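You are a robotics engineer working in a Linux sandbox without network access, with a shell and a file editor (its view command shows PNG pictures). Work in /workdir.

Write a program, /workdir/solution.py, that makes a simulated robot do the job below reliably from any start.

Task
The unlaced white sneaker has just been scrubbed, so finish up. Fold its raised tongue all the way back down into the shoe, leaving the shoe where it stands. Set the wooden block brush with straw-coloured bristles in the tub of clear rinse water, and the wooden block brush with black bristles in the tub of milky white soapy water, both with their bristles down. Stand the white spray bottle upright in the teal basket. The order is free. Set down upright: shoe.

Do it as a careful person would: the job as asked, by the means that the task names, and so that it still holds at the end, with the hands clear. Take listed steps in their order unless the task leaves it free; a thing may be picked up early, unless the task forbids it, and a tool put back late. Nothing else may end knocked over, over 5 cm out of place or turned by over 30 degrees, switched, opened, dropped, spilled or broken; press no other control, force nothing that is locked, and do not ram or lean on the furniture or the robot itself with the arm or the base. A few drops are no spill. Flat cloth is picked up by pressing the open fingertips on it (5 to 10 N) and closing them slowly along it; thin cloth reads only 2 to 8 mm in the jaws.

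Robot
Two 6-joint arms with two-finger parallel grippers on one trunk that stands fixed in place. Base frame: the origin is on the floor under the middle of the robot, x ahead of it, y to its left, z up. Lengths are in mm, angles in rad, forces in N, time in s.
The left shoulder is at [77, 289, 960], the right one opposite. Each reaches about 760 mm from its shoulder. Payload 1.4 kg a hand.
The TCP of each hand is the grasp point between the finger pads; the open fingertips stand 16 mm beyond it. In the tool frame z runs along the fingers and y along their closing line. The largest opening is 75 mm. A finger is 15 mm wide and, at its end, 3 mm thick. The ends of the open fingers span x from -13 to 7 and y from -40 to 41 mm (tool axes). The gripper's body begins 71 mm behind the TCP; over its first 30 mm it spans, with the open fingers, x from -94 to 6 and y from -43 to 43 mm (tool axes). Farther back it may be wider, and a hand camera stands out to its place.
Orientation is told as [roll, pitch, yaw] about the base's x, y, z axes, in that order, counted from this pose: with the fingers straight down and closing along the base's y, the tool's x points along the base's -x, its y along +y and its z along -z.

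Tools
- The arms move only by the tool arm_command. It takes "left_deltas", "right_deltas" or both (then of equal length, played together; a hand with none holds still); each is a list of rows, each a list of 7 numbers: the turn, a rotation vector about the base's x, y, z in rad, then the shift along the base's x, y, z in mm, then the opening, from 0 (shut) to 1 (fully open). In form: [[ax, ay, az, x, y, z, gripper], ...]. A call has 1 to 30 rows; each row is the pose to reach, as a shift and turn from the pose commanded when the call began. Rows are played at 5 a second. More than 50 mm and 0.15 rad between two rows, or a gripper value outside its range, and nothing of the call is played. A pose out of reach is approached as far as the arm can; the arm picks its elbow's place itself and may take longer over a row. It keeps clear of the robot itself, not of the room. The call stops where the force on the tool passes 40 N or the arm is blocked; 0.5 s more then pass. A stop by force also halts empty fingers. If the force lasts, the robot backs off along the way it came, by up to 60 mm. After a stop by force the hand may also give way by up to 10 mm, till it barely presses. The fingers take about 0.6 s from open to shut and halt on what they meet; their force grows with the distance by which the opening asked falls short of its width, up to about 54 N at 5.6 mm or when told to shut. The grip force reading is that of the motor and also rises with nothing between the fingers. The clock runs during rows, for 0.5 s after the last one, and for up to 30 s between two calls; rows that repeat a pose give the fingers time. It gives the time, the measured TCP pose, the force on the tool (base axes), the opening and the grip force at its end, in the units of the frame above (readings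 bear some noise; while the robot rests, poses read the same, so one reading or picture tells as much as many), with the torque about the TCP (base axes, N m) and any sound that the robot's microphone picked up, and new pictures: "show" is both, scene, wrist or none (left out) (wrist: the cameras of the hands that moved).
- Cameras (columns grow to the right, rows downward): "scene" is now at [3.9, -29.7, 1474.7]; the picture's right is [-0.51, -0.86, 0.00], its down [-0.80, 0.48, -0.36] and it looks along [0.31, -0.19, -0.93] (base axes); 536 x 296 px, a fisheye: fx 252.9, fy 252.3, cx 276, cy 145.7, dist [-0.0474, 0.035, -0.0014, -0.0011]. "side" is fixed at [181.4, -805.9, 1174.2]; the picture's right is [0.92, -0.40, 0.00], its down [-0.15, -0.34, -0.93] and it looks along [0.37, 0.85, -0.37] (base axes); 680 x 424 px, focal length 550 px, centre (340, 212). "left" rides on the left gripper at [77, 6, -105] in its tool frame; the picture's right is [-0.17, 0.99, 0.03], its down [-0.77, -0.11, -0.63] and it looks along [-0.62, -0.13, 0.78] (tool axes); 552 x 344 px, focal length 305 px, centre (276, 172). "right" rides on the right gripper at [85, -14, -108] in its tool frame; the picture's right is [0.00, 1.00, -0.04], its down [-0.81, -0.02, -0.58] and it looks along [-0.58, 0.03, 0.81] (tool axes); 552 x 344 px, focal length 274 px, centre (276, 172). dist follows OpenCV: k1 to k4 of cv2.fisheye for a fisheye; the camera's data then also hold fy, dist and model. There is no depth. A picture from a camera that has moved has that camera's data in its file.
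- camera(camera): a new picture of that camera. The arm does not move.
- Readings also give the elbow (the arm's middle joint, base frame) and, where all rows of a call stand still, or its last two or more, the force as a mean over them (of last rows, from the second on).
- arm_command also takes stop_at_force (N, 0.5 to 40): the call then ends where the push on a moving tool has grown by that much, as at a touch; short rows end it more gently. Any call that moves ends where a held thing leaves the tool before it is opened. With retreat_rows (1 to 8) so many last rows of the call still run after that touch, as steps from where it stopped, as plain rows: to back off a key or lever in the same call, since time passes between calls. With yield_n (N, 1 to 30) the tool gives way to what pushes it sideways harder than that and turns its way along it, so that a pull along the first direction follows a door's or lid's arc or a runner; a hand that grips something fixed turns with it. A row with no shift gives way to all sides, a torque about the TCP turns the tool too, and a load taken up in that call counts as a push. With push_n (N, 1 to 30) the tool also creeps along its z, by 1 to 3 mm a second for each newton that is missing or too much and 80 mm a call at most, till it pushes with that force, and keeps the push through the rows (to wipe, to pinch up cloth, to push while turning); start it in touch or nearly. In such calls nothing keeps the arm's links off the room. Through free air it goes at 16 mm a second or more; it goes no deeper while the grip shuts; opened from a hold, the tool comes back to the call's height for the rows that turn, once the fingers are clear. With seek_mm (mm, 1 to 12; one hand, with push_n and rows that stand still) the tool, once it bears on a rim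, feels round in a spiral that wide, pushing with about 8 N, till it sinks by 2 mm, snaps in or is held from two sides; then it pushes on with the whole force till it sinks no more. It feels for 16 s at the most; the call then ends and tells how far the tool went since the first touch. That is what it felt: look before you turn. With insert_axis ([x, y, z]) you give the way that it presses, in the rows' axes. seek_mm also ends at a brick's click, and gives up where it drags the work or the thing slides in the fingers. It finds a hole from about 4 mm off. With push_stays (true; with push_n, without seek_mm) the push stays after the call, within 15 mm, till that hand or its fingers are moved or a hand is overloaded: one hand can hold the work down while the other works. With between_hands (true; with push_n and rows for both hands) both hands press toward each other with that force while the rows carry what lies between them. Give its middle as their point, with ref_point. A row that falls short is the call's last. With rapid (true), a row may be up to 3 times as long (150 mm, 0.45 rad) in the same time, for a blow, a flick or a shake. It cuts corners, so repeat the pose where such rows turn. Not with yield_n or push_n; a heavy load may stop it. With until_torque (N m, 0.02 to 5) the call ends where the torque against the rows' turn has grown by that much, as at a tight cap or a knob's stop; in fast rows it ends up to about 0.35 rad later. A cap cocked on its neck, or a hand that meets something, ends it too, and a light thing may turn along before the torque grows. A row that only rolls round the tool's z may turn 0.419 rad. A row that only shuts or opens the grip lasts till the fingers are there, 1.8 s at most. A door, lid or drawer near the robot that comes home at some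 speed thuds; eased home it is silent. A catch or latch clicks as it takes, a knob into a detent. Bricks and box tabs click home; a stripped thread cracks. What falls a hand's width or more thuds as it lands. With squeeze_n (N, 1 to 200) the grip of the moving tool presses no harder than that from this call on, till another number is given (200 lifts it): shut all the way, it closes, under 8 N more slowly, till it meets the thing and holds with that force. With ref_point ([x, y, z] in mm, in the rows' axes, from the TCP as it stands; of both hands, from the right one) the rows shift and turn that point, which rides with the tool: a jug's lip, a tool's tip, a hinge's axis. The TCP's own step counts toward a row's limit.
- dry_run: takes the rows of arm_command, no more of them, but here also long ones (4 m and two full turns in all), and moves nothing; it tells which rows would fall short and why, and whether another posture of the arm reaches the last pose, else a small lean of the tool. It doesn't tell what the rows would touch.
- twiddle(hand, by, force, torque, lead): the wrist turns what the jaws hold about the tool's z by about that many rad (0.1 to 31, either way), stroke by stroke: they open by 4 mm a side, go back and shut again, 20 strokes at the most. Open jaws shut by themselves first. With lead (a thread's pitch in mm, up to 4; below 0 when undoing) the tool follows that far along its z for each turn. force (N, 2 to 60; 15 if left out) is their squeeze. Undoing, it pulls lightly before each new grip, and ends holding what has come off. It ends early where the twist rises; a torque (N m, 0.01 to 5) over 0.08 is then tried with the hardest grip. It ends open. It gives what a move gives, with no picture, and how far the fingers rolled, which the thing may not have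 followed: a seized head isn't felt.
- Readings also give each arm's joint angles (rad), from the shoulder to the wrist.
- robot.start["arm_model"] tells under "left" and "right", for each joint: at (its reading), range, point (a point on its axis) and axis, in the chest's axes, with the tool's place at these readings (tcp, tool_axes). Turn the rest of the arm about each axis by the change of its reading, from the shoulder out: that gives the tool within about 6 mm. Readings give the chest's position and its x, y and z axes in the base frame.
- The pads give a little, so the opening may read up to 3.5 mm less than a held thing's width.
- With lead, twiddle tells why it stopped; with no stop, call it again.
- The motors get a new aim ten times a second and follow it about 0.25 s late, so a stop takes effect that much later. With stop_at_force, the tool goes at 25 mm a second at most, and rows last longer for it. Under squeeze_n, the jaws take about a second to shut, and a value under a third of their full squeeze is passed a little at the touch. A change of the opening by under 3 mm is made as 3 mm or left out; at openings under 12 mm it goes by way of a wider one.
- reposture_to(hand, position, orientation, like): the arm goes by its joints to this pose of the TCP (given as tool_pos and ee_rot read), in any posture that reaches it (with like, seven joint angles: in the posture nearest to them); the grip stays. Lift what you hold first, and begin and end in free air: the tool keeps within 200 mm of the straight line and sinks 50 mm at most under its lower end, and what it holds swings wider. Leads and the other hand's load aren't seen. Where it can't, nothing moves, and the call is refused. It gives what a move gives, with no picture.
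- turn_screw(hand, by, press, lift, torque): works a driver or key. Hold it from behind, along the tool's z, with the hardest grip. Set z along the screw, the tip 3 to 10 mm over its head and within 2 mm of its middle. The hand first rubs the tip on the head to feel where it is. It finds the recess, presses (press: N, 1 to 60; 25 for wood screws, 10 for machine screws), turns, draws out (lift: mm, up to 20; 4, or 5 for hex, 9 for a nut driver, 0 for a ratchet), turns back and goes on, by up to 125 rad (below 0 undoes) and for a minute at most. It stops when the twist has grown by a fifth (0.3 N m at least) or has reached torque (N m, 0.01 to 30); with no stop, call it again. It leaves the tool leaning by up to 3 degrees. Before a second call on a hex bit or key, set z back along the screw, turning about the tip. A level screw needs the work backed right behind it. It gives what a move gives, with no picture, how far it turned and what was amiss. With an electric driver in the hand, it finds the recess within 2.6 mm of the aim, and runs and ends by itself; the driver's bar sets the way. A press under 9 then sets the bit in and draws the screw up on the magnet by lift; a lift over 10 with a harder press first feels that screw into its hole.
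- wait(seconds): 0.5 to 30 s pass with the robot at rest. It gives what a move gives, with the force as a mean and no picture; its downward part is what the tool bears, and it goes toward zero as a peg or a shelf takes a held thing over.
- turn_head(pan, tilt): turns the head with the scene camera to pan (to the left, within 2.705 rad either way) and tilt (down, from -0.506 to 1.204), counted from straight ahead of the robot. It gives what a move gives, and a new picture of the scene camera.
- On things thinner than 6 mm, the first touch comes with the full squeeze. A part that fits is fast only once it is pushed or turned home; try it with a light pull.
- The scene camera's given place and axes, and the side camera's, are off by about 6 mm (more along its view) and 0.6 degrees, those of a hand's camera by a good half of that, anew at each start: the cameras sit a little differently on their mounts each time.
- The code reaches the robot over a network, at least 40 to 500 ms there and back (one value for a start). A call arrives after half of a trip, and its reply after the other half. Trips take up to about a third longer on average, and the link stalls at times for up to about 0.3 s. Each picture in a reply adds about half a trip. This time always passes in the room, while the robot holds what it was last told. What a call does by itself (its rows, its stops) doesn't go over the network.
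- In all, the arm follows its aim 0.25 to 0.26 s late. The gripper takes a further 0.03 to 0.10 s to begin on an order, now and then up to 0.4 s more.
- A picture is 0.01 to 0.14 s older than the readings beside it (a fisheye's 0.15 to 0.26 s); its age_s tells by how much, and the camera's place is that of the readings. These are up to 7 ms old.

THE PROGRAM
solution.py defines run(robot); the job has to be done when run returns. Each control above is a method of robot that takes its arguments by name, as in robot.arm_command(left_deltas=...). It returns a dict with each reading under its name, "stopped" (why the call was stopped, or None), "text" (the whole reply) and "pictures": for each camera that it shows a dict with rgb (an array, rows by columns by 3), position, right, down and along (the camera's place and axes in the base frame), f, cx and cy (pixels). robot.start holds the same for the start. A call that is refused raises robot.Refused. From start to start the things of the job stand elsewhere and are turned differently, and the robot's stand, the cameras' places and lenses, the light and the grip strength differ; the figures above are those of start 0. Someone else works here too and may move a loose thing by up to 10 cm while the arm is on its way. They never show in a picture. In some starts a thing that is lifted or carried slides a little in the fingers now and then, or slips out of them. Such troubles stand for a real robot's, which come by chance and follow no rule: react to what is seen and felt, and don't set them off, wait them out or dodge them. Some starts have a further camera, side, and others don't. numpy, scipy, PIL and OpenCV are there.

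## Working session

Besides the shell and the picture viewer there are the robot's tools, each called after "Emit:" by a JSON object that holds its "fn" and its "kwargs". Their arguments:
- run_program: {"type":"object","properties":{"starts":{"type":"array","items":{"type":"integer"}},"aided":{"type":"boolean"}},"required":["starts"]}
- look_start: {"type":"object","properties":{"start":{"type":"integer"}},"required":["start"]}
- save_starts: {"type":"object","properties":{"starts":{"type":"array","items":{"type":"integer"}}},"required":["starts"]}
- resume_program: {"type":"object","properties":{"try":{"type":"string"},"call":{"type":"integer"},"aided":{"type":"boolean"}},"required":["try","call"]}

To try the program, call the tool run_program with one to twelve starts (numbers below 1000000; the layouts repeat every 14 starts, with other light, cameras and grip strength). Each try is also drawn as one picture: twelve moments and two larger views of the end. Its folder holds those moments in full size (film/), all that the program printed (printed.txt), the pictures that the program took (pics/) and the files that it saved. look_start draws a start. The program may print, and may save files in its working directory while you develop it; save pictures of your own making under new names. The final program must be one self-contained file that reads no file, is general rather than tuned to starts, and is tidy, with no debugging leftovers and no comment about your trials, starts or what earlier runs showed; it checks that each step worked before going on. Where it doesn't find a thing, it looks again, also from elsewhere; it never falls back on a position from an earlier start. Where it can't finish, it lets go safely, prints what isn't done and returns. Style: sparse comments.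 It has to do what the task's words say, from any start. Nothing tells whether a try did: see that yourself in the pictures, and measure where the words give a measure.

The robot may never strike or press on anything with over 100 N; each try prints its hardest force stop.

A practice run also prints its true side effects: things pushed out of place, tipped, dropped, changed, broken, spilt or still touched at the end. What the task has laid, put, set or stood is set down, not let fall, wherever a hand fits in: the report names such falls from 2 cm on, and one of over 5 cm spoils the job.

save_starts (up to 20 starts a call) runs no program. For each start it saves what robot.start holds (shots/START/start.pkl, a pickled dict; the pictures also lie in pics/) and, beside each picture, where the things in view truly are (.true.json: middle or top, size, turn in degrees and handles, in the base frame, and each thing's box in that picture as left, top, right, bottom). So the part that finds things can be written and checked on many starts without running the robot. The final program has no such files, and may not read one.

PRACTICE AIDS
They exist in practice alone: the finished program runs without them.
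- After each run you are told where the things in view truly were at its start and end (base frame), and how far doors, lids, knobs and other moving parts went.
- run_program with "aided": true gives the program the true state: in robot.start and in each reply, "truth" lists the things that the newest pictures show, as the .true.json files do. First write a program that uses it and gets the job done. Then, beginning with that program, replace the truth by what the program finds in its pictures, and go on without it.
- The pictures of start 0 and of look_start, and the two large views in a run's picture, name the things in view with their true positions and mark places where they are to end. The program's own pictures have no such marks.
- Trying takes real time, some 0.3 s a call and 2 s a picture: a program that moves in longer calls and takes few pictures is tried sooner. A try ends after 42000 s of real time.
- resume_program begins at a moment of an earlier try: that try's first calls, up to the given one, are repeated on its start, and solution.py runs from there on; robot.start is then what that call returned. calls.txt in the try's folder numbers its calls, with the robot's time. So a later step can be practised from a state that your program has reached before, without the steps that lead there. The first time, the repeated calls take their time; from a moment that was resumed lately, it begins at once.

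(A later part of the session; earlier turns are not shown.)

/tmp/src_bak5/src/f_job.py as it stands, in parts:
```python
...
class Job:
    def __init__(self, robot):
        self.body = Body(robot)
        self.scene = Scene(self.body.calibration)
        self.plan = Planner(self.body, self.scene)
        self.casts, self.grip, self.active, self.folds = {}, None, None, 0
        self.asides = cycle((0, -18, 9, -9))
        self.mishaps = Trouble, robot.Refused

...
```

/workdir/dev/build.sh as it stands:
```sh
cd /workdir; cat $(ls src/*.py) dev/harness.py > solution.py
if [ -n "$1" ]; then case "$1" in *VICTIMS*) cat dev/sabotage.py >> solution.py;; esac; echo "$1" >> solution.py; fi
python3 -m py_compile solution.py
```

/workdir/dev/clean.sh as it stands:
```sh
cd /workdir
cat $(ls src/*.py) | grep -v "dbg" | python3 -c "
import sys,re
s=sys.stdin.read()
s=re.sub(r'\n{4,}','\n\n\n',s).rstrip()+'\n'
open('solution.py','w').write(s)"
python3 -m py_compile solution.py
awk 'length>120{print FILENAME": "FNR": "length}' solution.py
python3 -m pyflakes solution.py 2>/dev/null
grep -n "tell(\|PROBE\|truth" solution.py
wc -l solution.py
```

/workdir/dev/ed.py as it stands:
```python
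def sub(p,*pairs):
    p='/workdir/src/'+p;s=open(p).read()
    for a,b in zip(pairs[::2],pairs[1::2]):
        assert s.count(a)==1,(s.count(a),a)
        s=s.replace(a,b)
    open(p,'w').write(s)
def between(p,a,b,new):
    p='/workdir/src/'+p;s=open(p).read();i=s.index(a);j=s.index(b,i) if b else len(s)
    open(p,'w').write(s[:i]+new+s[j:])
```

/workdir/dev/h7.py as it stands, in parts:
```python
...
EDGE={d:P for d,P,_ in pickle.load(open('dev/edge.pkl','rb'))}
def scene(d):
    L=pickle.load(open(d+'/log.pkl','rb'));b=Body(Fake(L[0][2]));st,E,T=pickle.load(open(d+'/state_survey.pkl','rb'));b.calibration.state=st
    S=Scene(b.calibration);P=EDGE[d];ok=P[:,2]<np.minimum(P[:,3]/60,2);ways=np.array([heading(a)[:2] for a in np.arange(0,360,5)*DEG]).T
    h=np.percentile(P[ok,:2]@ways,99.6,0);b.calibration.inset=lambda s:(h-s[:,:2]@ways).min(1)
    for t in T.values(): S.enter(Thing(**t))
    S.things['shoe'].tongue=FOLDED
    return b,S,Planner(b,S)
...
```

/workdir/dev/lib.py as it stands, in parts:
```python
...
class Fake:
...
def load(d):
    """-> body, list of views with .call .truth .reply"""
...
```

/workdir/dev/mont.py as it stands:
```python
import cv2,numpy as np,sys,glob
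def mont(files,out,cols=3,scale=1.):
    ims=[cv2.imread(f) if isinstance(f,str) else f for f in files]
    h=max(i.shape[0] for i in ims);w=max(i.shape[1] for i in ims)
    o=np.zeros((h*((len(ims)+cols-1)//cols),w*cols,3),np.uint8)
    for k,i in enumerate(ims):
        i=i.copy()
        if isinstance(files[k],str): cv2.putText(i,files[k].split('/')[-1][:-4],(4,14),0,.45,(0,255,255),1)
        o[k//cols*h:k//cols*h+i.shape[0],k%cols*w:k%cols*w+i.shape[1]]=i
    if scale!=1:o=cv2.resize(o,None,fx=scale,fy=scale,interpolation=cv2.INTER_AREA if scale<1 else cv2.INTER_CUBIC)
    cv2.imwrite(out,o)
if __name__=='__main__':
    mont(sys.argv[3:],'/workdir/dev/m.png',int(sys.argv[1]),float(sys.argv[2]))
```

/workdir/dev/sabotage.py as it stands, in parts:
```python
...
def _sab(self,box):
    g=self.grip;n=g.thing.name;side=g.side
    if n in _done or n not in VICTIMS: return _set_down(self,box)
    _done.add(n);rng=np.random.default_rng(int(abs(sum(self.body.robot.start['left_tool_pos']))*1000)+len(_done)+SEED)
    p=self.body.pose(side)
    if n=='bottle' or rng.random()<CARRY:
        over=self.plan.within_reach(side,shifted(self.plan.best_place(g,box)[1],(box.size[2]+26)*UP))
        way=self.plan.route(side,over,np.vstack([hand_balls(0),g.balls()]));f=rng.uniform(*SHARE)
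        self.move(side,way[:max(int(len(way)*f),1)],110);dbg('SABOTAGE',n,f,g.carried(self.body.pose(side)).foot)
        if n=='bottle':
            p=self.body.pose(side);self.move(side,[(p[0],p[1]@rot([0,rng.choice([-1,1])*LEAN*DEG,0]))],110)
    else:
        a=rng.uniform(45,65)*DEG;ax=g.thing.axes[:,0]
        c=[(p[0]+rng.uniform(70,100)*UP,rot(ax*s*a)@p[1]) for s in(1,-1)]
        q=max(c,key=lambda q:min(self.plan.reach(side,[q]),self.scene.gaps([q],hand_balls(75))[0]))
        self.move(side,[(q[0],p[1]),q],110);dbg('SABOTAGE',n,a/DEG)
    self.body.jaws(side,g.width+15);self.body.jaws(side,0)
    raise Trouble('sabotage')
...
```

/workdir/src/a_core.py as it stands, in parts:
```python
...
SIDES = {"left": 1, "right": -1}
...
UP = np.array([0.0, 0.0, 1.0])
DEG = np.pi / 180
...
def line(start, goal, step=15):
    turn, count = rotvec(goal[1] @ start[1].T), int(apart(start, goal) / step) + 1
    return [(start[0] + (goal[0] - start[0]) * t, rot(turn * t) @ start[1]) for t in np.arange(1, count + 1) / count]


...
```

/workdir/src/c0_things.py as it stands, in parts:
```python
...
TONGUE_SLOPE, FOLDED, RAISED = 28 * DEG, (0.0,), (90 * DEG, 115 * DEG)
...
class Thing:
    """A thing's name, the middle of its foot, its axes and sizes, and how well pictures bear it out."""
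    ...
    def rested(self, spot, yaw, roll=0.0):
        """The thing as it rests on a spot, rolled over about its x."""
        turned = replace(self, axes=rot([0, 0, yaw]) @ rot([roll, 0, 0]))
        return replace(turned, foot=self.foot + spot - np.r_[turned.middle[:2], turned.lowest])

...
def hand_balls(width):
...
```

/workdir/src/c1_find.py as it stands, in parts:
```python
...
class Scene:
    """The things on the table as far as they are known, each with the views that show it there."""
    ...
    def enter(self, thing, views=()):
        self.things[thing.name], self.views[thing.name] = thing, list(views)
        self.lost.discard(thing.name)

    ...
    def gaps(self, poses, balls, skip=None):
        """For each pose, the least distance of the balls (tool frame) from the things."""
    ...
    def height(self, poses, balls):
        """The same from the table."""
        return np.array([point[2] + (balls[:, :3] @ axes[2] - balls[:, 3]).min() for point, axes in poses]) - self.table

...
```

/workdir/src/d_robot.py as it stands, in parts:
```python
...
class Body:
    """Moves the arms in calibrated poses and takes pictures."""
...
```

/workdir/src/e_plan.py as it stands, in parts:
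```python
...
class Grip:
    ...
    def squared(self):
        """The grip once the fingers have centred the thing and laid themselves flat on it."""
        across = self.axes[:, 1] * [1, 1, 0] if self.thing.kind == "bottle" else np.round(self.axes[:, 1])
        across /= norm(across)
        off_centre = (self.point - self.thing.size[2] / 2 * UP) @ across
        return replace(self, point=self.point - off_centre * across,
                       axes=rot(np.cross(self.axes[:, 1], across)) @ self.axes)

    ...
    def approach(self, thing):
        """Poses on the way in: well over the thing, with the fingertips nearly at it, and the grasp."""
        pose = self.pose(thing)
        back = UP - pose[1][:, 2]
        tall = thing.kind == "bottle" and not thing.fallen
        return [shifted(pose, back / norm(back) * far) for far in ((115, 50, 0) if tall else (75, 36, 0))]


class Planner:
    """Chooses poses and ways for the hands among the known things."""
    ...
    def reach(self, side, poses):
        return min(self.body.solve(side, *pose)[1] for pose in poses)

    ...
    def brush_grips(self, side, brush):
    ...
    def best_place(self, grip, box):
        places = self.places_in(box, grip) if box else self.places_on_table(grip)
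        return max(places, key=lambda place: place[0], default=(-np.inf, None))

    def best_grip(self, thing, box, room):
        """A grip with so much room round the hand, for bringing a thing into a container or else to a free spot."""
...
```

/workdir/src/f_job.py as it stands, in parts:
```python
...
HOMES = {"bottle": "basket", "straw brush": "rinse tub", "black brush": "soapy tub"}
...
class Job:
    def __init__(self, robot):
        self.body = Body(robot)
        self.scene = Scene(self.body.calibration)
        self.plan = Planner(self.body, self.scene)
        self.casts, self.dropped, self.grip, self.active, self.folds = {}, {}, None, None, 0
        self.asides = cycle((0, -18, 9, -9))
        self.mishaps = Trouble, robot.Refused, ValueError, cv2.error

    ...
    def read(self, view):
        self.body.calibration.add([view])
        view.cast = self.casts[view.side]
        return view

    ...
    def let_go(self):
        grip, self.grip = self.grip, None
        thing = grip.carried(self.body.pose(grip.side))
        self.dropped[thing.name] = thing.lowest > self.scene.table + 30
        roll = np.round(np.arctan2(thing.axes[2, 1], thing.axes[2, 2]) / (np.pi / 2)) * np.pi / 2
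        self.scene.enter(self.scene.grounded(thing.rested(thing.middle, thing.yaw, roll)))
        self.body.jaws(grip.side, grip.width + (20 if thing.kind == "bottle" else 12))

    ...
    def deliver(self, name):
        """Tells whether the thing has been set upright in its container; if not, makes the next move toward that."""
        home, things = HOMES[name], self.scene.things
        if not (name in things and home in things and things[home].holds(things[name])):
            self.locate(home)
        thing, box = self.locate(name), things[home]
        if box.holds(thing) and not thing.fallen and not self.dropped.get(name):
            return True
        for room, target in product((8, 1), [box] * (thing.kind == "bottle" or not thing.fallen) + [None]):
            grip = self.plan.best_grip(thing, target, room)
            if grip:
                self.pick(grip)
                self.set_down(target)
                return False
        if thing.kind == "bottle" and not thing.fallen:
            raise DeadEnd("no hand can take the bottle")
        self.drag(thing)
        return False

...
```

Emit:
{"fn": "resume_program", "kwargs": {"try": "022_start108", "call": 160, "aided": true}}

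```text
start 108: the program ran to its end; ended at 777 s after 204 calls; force stops 0; side effects: none; picture: runs/026_start108/film.png
truly, at the start (base frame, mm): sneaker tongue middle [416.0, 53.0, 808.0], turned to 109.6 degrees (shut 0.0, open 115.0); pale shoe brush middle [357.0, -251.0, 710.0], turned -28.0 degrees; rinse box top [529.0, -230.0, 697.0], turned -87.0 degrees; black bristle brush middle [459.0, -91.0, 710.0], turned -68.0 degrees; suds box top [597.0, -90.0, 697.0], turned -91.0 degrees; shoe cleaner bottle middle [329.0, 77.0, 759.0], turned -72.0 degrees; basket top [536.0, 252.0, 697.0], turned 4.0 degrees; shoe cleaner spray button middle [329.0, 77.0, 846.0], slid to -0.0 (shut 0.0, open 5.0); shoe cleaner spray top middle [329.0, 77.0, 824.0], turned -72.0 degrees; rinse water box middle [529.0, -230.0, 722.0], turned -87.0 degrees; soapy water box middle [597.0, -90.0, 722.0], turned -91.0 degrees; unlaced white sneaker middle [511.0, 62.0, 743.0], turned -175.0 degrees; teal basket middle [536.0, 252.0, 753.0], turned 4.0 degrees
truly, at the end (base frame, mm): sneaker tongue middle [521.0, 62.0, 787.0], turned to -0.0 degrees (shut 0.0, open 115.0); pale shoe brush middle [531.0, -230.0, 713.0], turned 3.0 degrees; rinse box top [529.0, -230.0, 697.0], turned -87.0 degrees; black bristle brush middle [598.0, -88.0, 715.0], turned 176.0 degrees; suds box top [598.0, -90.0, 697.0], turned -92.0 degrees; shoe cleaner bottle middle [518.0, 246.0, 763.0], turned -40.0 degrees; shoe cleaner spray button middle [518.0, 246.0, 850.0], slid to -0.0 (shut 0.0, open 5.0)
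truly, parts that move: sneaker tongue turns from 0 (shut) to 115 (open) degrees: 109.6 at the start, -0 to 109.6 on the way, -0 at the end; shoe cleaner spray button slides from 0 (shut) to 5 (open) mm: -0 at the start, -0 to -0 on the way, -0 at the end
```

```bash
cd /workdir && awk '/grip black/{f=1} f' runs/026_start108/dbg.txt | grep "^AT black\|^grip\|ASIDE" | uniq | cut -c1-70 | head -12
```

```text
grip black brush None -inf
AT black brush 0.71 [491.9 -61.1 713.7] 80.67 roll 95 table 695.7 [-17
grip black brush None -inf
AT black brush 0.75 [483.6 -67.5 713.9] 80.95 roll 95 table 695.7 [-17
grip black brush None -inf
AT black brush 0.77 [478.6 -71.1 714.1] 80.80 roll 95 table 695.9 [-17
grip black brush None -inf
grip black brush None 1.71 right [0.4 0.2 1.4] 23.58 -18.14 19.85
AT black brush 0.68 [477.8 -72.4 715.2] 80.58 roll 94 table 696.0 [-18
AT black brush 0.80 [ 395.9 -142.7  713.2] 25.75 roll 0 table 696.2 [-
grip black brush soapy tub 50.96 right [0.4 0.  0. ] 34.00 22.66 28.31
AT black brush 0.82 [ 398.5 -141.3  713.6] 25.88 roll 0 table 696.4 [ 
```

```bash
cd /workdir && sh dev/build.sh "VICTIMS=['straw brush','black brush'];SEED=3;CARRY=1;SHARE=(.9,1.0);LEAN=0"
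```

```text
(no output)
```

Emit:
{"fn": "run_program", "kwargs": {"starts": [100,102,107,112], "aided": true}}

```text
start 100: the program ran to its end; ended at 560 s after 199 calls; force stops 0; side effects: black brush was dropped, not set down; scrub brush was dropped, not set down; pale shoe brush was let fall 8 cm into its place; black bristle brush was let fall 8 cm into its place; picture: runs/027_start100/film.png
truly, at the start (base frame, mm): sneaker tongue middle [497.0, -19.0, 916.0], turned to 100.4 degrees (shut 0.0, open 115.0); pale shoe brush middle [514.0, -273.0, 800.0], turned -154.0 degrees; rinse box top [707.0, -296.0, 784.0], turned -85.0 degrees; black bristle brush middle [465.0, -196.0, 799.0], turned 72.0 degrees; suds box top [697.0, -138.0, 784.0], turned -91.0 degrees; shoe cleaner bottle middle [398.0, 243.0, 854.0], turned 9.0 degrees; shoe cleaner spray top middle [398.0, 243.0, 927.0], turned 9.0 degrees; shoe cleaner spray button middle [398.0, 243.0, 952.0], slid to -0.0 (shut 0.0, open 6.0); teal basket middle [661.0, 218.0, 846.0], turned 95.0 degrees; rinse water box middle [707.0, -296.0, 815.0], turned -85.0 degrees; unlaced white sneaker middle [593.0, 0.0, 836.0], turned -169.0 degrees; soapy water box middle [697.0, -138.0, 813.0], turned -91.0 degrees; black trainer middle [726.0, -534.0, 836.0], turned 98.0 degrees
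truly, at the end (base frame, mm): sneaker tongue middle [604.0, 2.0, 885.0], turned to -0.0 degrees (shut 0.0, open 115.0); pale shoe brush middle [699.0, -308.0, 804.0], turned -178.0 degrees; rinse box top [707.0, -296.0, 784.0], turned -85.0 degrees; black bristle brush middle [675.0, -141.0, 805.0], turned 7.0 degrees; suds box top [697.0, -138.0, 784.0], turned -91.0 degrees; shoe cleaner bottle middle [662.0, 214.0, 858.0], turned 18.0 degrees
truly, parts that move: sneaker tongue turns from 0 (shut) to 115 (open) degrees: 100.4 at the start, -0 to 100.4 on the way, -0 at the end; shoe cleaner spray button slides from 0 (shut) to 6 (open) mm: -0 at the start, -0 to -0 on the way, -0 at the end
Setback: sabotage.
Setback: no hand can get at the straw brush.
Setback: sabotage.
Setback: no hand can get at the black brush.
Setback: no hand can get at the straw brush.
Setback: no hand can get at the black brush.
Setback: no hand can get at the straw brush.
Setback: no hand can get at the black brush.
Not done: the straw brush in the rinse tub (no hand can get at the straw brush).
Not done: the black brush in the soapy tub (no hand can get at the black brush).

start 102: the program ran to its end; ended at 527 s after 218 calls; force stops 0; side effects: black brush is still touched; scrub brush was dropped, not set down; picture: runs/027_start102/film.png
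truly, at the start (base frame, mm): sneaker tongue middle [489.0, 112.0, 799.0], turned to 112.8 degrees (shut 0.0, open 115.0); pale shoe brush middle [500.0, -203.0, 705.0], turned -89.0 degrees; rinse box top [678.0, -139.0, 692.0], turned -67.0 degrees; black bristle brush middle [526.0, -92.0, 703.0], turned -2.0 degrees; suds box top [685.0, -7.0, 692.0], turned -84.0 degrees; shoe cleaner bottle middle [443.0, 300.0, 754.0], turned 146.0 degrees; shoe cleaner spray button middle [443.0, 300.0, 839.0], slid to -0.0 (shut 0.0, open 5.0); shoe cleaner spray top middle [443.0, 300.0, 817.0], turned 146.0 degrees
truly, at the end (base frame, mm): sneaker tongue middle [595.0, 115.0, 780.0], turned to -0.0 degrees (shut 0.0, open 115.0); pale shoe brush middle [678.0, -125.0, 709.0], turned -154.0 degrees; black bristle brush middle [511.0, -95.0, 703.0], turned -2.0 degrees; suds box top [685.0, -7.0, 692.0], turned -84.0 degrees; shoe cleaner bottle middle [632.0, 302.0, 757.0], turned 145.0 degrees; rinse water box middle [678.0, -139.0, 717.0], turned -67.0 degrees; soapy water box middle [685.0, -7.0, 714.0], turned -84.0 degrees; unlaced white sneaker middle [585.0, 115.0, 738.0], turned -179.0 degrees; black trainer middle [708.0, -359.0, 738.0], turned 102.0 degrees; black trainer middle [800.0, -328.0, 738.0], turned 91.0 degrees; teal basket middle [628.0, 304.0, 745.0], turned -88.0 degrees; shoe cleaner spray top middle [632.0, 302.0, 821.0], turned 145.0 degrees; shoe cleaner spray button middle [632.0, 302.0, 843.0], slid to -0.0 (shut 0.0, open 5.0)
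truly, parts that move: sneaker tongue turns from 0 (shut) to 115 (open) degrees: 112.8 at the start, -0 to 112.8 on the way, -0 at the end; shoe cleaner spray button slides from 0 (shut) to 5 (open) mm: -0 at the start, -0 to -0 on the way, -0 at the end
Setback: sabotage.
Setback: the straw brush is not where it was.
Setback: the straw brush is not where it was.

start 107: the program ran to its end; ended at 471 s after 212 calls; force stops 0; side effects: scrub brush was dropped, not set down; black brush was dropped, not set down; pale shoe brush was let fall 6 cm into its place; black bristle brush was let fall 7 cm into its place; picture: runs/027_start107/film.png
truly, at the start (base frame, mm): sneaker tongue middle [454.0, 55.0, 902.0], turned to 94.9 degrees (shut 0.0, open 115.0); pale shoe brush middle [383.0, -231.0, 784.0], turned 3.0 degrees; rinse box top [623.0, -254.0, 769.0], turned -78.0 degrees; black bristle brush middle [402.0, -46.0, 783.0], turned 8.0 degrees; suds box top [622.0, -98.0, 769.0], turned 82.0 degrees; shoe cleaner bottle middle [387.0, 297.0, 838.0], turned -105.0 degrees; basket top [586.0, 272.0, 769.0], turned 16.0 degrees; shoe cleaner spray top middle [387.0, 297.0, 909.0], turned -105.0 degrees; shoe cleaner spray button middle [387.0, 297.0, 933.0], slid to -0.0 (shut 0.0, open 6.0); teal basket middle [586.0, 272.0, 830.0], turned 16.0 degrees; rinse water box middle [623.0, -254.0, 799.0], turned -78.0 degrees; unlaced white sneaker middle [544.0, 53.0, 820.0], turned 178.0 degrees; black trainer middle [627.0, -486.0, 820.0], turned 88.0 degrees; soapy water box middle [622.0, -98.0, 797.0], turned 82.0 degrees; black trainer middle [745.0, -470.0, 820.0], turned 91.0 degrees
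truly, at the end (base frame, mm): sneaker tongue middle [556.0, 52.0, 867.0], turned to -0.0 degrees (shut 0.0, open 115.0); pale shoe brush middle [624.0, -252.0, 789.0], turned 12.0 degrees; rinse box top [623.0, -255.0, 769.0], turned -78.0 degrees; black bristle brush middle [627.0, -101.0, 789.0], turned -8.0 degrees; suds box top [622.0, -98.0, 769.0], turned 82.0 degrees; shoe cleaner bottle middle [591.0, 271.0, 842.0], turned -107.0 degrees; basket top [586.0, 272.0, 769.0], turned 16.0 degrees
truly, parts that move: sneaker tongue turns from 0 (shut) to 115 (open) degrees: 94.9 at the start, -0 to 94.9 on the way, -0 at the end; shoe cleaner spray button slides from 0 (shut) to 6 (open) mm: -0 at the start, -0 to -0 on the way, -0 at the end
Setback: sabotage.
Setback: the black brush is not where it was.
Setback: sabotage.

start 112: the program ran to its end; ended at 636 s after 250 calls; force stops 0; side effects: black brush was dropped, not set down; black bristle brush was let fall 12 cm into its place; picture: runs/027_start112/film.png
truly, at the start (base frame, mm): sneaker tongue middle [507.0, -7.0, 830.0], turned to 96.9 degrees (shut 0.0, open 115.0); pale shoe brush middle [418.0, -286.0, 721.0], turned -123.0 degrees; rinse box top [632.0, -304.0, 708.0], turned -111.0 degrees; black bristle brush middle [407.0, -46.0, 720.0], turned -56.0 degrees; suds box top [662.0, -164.0, 708.0], turned -81.0 degrees; shoe cleaner bottle middle [507.0, 78.0, 772.0], turned 17.0 degrees; shoe cleaner spray button middle [507.0, 78.0, 860.0], slid to -0.0 (shut 0.0, open 5.0); shoe cleaner spray top middle [507.0, 78.0, 837.0], turned 17.0 degrees; unlaced white sneaker middle [591.0, -17.0, 756.0], turned 173.0 degrees
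truly, at the end (base frame, mm): sneaker tongue middle [601.0, -19.0, 799.0], turned to -0.0 degrees (shut 0.0, open 115.0); pale shoe brush middle [637.0, -303.0, 725.0], turned 159.0 degrees; rinse box top [636.0, -291.0, 708.0], turned -108.0 degrees; black bristle brush middle [665.0, -164.0, 725.0], turned 10.0 degrees; suds box top [662.0, -164.0, 708.0], turned -81.0 degrees; shoe cleaner bottle middle [663.0, 178.0, 776.0], turned 78.0 degrees
truly, parts that move: sneaker tongue turns from 0 (shut) to 115 (open) degrees: 96.9 at the start, -0 to 96.9 on the way, -0 at the end; shoe cleaner spray button slides from 0 (shut) to 5 (open) mm: -0 at the start, -0 to -0 on the way, -0 at the end
Setback: sabotage.
Setback: the straw brush is not where it was.
Setback: the straw brush is not where it was.
Setback: sabotage.
```

```bash
cd /workdir && grep -A14 CRASH runs/027_start102/dbg.txt | cut -c1-170; grep -B4 CRASH runs/027_start102/dbg.txt | head -4 | cut -c1-150; grep -c CRASH runs/02[1-7]*/dbg.txt | grep -v ":0"; grep ASIDE runs/02[3-7]*/dbg.txt
```

```text
CRASH olution.py", line 1654, in run
    reasons = {goal: job.achieve(step, 8) for goal, step in steps.items()}
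                     ~~~~~~~~~~~^^^^^^^^^
  File "solution.py", line 1631, in achieve
    if step():
       ~~~~^^
  File "solution.py", line 1577, in deliver
    self.set_down(target)
    ~~~~~~~~~~~~~^^^^^^^^
  File "solution.py", line 1724, in _sab
    over=self.plan.within_reach(side,shifted(self.plan.best_place(g,box)[1],(box.size[2]+26)*UP))
                                                                             ^^^^^^^^
AttributeError: 'NoneType' object has no attribute 'size'

cpu 121.30
AT black brush 0.83 [522.9 -99.6 701.8] -2.73 roll 0 table 686.7 [-3.1 -7.6 -1.2 -0.7 -0.5 -0.6 -0.1]
   #217 r 3 d [0. 0. 0.] at [527.4 -93.1 711.8] F [-1.8 -0.5  0.9] w 30.80 34.00
ASIDE [-20.   0.   5.]
   #218 r 6 d [-19.3   0.3   8.1] at [511.4 -95.6 712.1] F [ 5.   1.9 -2.5] w 30.80 34.10
runs/027_start102/dbg.txt:1
runs/027_start102/dbg.txt:ASIDE [-20.   0.   5.]
runs/027_start107/dbg.txt:ASIDE [ 10.  -17.3   5. ]
```

```bash
cd /workdir && cat > /tmp/e.py <<'EOF'
exec(open('/workdir/dev/ed.py').read())
sub('f_job.py','self.casts, self.dropped, self.grip, self.active, self.folds = {}, {}, None, None, 0','self.casts, self.grip, self.active, self.folds = {}, None, None, 0',
'''        self.dropped[thing.name] = thing.lowest > self.scene.table + 30
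''','',' and not self.dropped.get(name):',':','has been set upright in its','stands upright in its')
EOF
python3 /tmp/e.py; sed -i 's/if n in _done or n not in VICTIMS:/if n in _done or n not in VICTIMS or box is None:/' dev/sabotage.py; grep -h "^grip black" runs/027_start102/dbg.txt; echo; grep -H -m2 "^grip black" runs/015_start102/dbg.txt runs/021_start4/dbg.txt runs/021_start130/dbg.txt | cut -c1-110
cat > dev/g1.py <<'EOF'
exec(open('/workdir/dev/h7.py').read().split('def job')[0])
def job(d):
    b,S,P=scene(d);o=[d[-3:]]
    for n in HOMES:
        t=S.things[n];box=S.things[HOMES[n]]
        for room in (8,4,1):
            g=P.best_grip(t,box,room)
            if g: break
        o.append(room if g else None)
        S.things[n]=t.rested(box.foot+4*UP,box.yaw)
    return o
from multiprocessing import Pool
print(Pool(2).map(job,sorted(EDGE),1))
EOF
export OMP_NUM_THREADS=1 OPENBLAS_NUM_THREADS=1; python3 dev/g1.py
```

```text
grip black brush soapy tub -inf
grip black brush None 56.38 right [ 0.4  0.  -0. ] 34.00 22.35 34.03

runs/015_start102/dbg.txt:grip black brush soapy tub 36.65 right [0.9 0.1 0. ] 34.00 18.08 18.58
runs/021_start4/dbg.txt:grip black brush soapy tub 36.52 right [ 0.9  0.1 -0. ] 34.00 18.08 18.44
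runs/021_start4/dbg.txt:grip black brush soapy tub 30.60 right [ 0.7  0.1 -0. ] 34.00 16.66 13.94
runs/021_start130/dbg.txt:grip black brush soapy tub 36.89 right [ 0.9  0.1 -0. ] 34.00 18.08 18.81
runs/021_start130/dbg.txt:grip black brush soapy tub 31.73 right [ 0.7  0.1 -0. ] 34.00 16.67 15.06
[['102', 8, 8, 8], ['104', 8, 8, 8], ['100', 8, 8, 8], ['101', 8, 8, 8], ['103', 8, 8, 8], ['105', 8, 8, 8], ['106', 8, 8, 8], ['107', 8, 8, 8], ['108', 8, 8, 8], ['109', 8, 8, 8], ['110', 8, 8, 8], ['111', 8, 8, 8], ['112', 8, 8, 8], ['113', 8, 8, 8]]
```

```bash
cd /workdir; grep -c dropped src/f_job.py; grep "^AT soapy\|^AT rinse\|^AT straw\|^AT black" runs/027_start102/dbg.txt | tail -7 | cut -c1-120; cat > dev/g2.py <<'EOF'
exec(open('/workdir/dev/lib.py').read())
d='runs/027_start102'
L=pickle.load(open(d+'/log.pkl','rb'));b=Body(Fake(L[0][2]))
for w in ('survey','end'):
    st,E,T=pickle.load(open(d+'/state_%s.pkl'%w,'rb'));b.calibration.state=st
    S=Scene(b.calibration)
    for t in T.values(): S.enter(Thing(**t))
    S.things['shoe'].tongue=FOLDED;P=Planner(b,S);t=S.things['black brush'];box=S.things['soapy tub']
    for side in SIDES:
        R={}
        for g,c,k in P.brush_grips(side,t):
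            way=g.approach(t);r=P.reach(side,way)
            if r<4: continue
            hand=hand_balls(g.opening);closing=np.vstack([hand_balls(x) for x in np.arange(g.width,g.opening,10)])
            a,cl,h=S.gaps(line(way[0],way[-1]),hand,t.name).min(),S.gaps(way[-1:],closing,t.name).min(),S.height(way,hand).min()
            k=(round(k[0]/DEG),k[1])
            if k[0]>=35 and (k not in R or min(a,cl)>min(R[k][:2])): R[k]=(round(a),round(cl),round(h),g)
        print(w,side,[(k,v[:3],round(float(P.best_place(v[3].squared(),box)[0]),1)) for k,v in R.items() if P.best_place(v[3].squared(),box)[1]])
EOF
python3 dev/g2.py
```

```text
0
AT straw brush 0.55 [ 672.5 -141.   705.2] 24.83 roll 0 table 686.5 [-2.5 -8.  -3.3 -0.2  0.   1.   0.1]
AT straw brush 0.53 [ 682.1 -149.4  706.6] 24.11 roll 0 table 686.6 [-2.9 -8.4 -1.8 -0.9  0.   1.   0.1]
AT straw brush 0.57 [ 674.3 -149.   706.7] 25.24 roll 0 table 686.6 [-3.7 -9.  -1.7  0.2  0.   1.   0.1]
AT straw brush 0.46 [ 682.3 -129.3  706.8] 25.86 roll 0 table 686.5 [ 4.3 -4.3 -1.6 -0.1  0.   1.   0.1]
AT soapy tub 0.73 [680.3 -15.2 712.2] 5.94 roll 0 table 686.5 [-4.7 -8.2 -0.8 -0.1  5.3 -0.2  1. ]
AT black brush 0.84 [523.  -99.4 701.4] -2.78 roll 0 table 686.4 [-3.  -7.4 -1.6 -0.8 -0.4 -0.6 -0.1]
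AT black brush 0.83 [522.9 -99.6 701.8] -2.73 roll 0 table 686.7 [-3.1 -7.6 -1.2 -0.7 -0.5 -0.6 -0.1]
survey left [((45, 0.1), (31, 32, 1), 5.3), ((50, 0.1), (31, 31, 2), 6.2)]
survey right [((35, 0.1), (30, 31, 1), 9.7), ((35, 0.2), (30, 32, 8), 14.2), ((35, 0.3), (31, 33, 8), 15.5), ((40, 0), (31, 32, 1), 13.1), ((40, 0.1), (31, 32, 1), 15.7), ((40, 0.2), (30, 31, 8), 16.6), ((40, 0.3), (31, 32, 8), 18.0), ((45, 0), (31, 32, 1), 14.0), ((45, 0.1), (31, 32, 1), 17.3), ((45, 0.2), (30, 31, 1), 18.8), ((45, 0.3), (30, 31, 1), 20.0), ((50, 0), (31, 31, 2), 15.9), ((50, 0.1), (31, 31, 2), 19.8), ((50, 0.2), (30, 31, 2), 21.3), ((50, 0.3), (30, 31, 2), 21.2)]
end left []
end right [((35, 0.2), (64, 64, 1), 9.6), ((35, 0.3), (71, 71, 1), 11.7), ((40, 0), (52, 52, 1), 8.1), ((40, 0.1), (61, 61, 1), 13.2), ((40, 0.2), (69, 69, 1), 15.6), ((40, 0.3), (77, 77, 1), 14.9), ((45, 0), (53, 53, 9), 10.9), ((45, 0.1), (61, 62, 9), 15.9), ((45, 0.2), (70, 70, 9), 18.5), ((45, 0.3), (78, 78, 2), 17.4), ((50, 0), (53, 53, 10), 13.4), ((50, 0.1), (61, 61, 10), 18.4), ((50, 0.2), (70, 70, 10), 21.0), ((50, 0.3), (78, 78, 2), 20.1)]
```

```bash
cd /workdir && grep "^grip\|^MISHAP" runs/027_start102/dbg.txt | tail -5 | cut -c1-100; sh dev/clean.sh; python3 dev/unused.py
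```

```text
grip straw brush rinse tub -inf
grip straw brush None -inf
MISHAP the straw brush is not where it was
grip black brush soapy tub -inf
grip black brush None 56.38 right [ 0.4  0.  -0. ] 34.00 22.35 34.03
1641 solution.py
sweep {'merit'}
unused def run
set()
set()
{'run', '__init__'}
```

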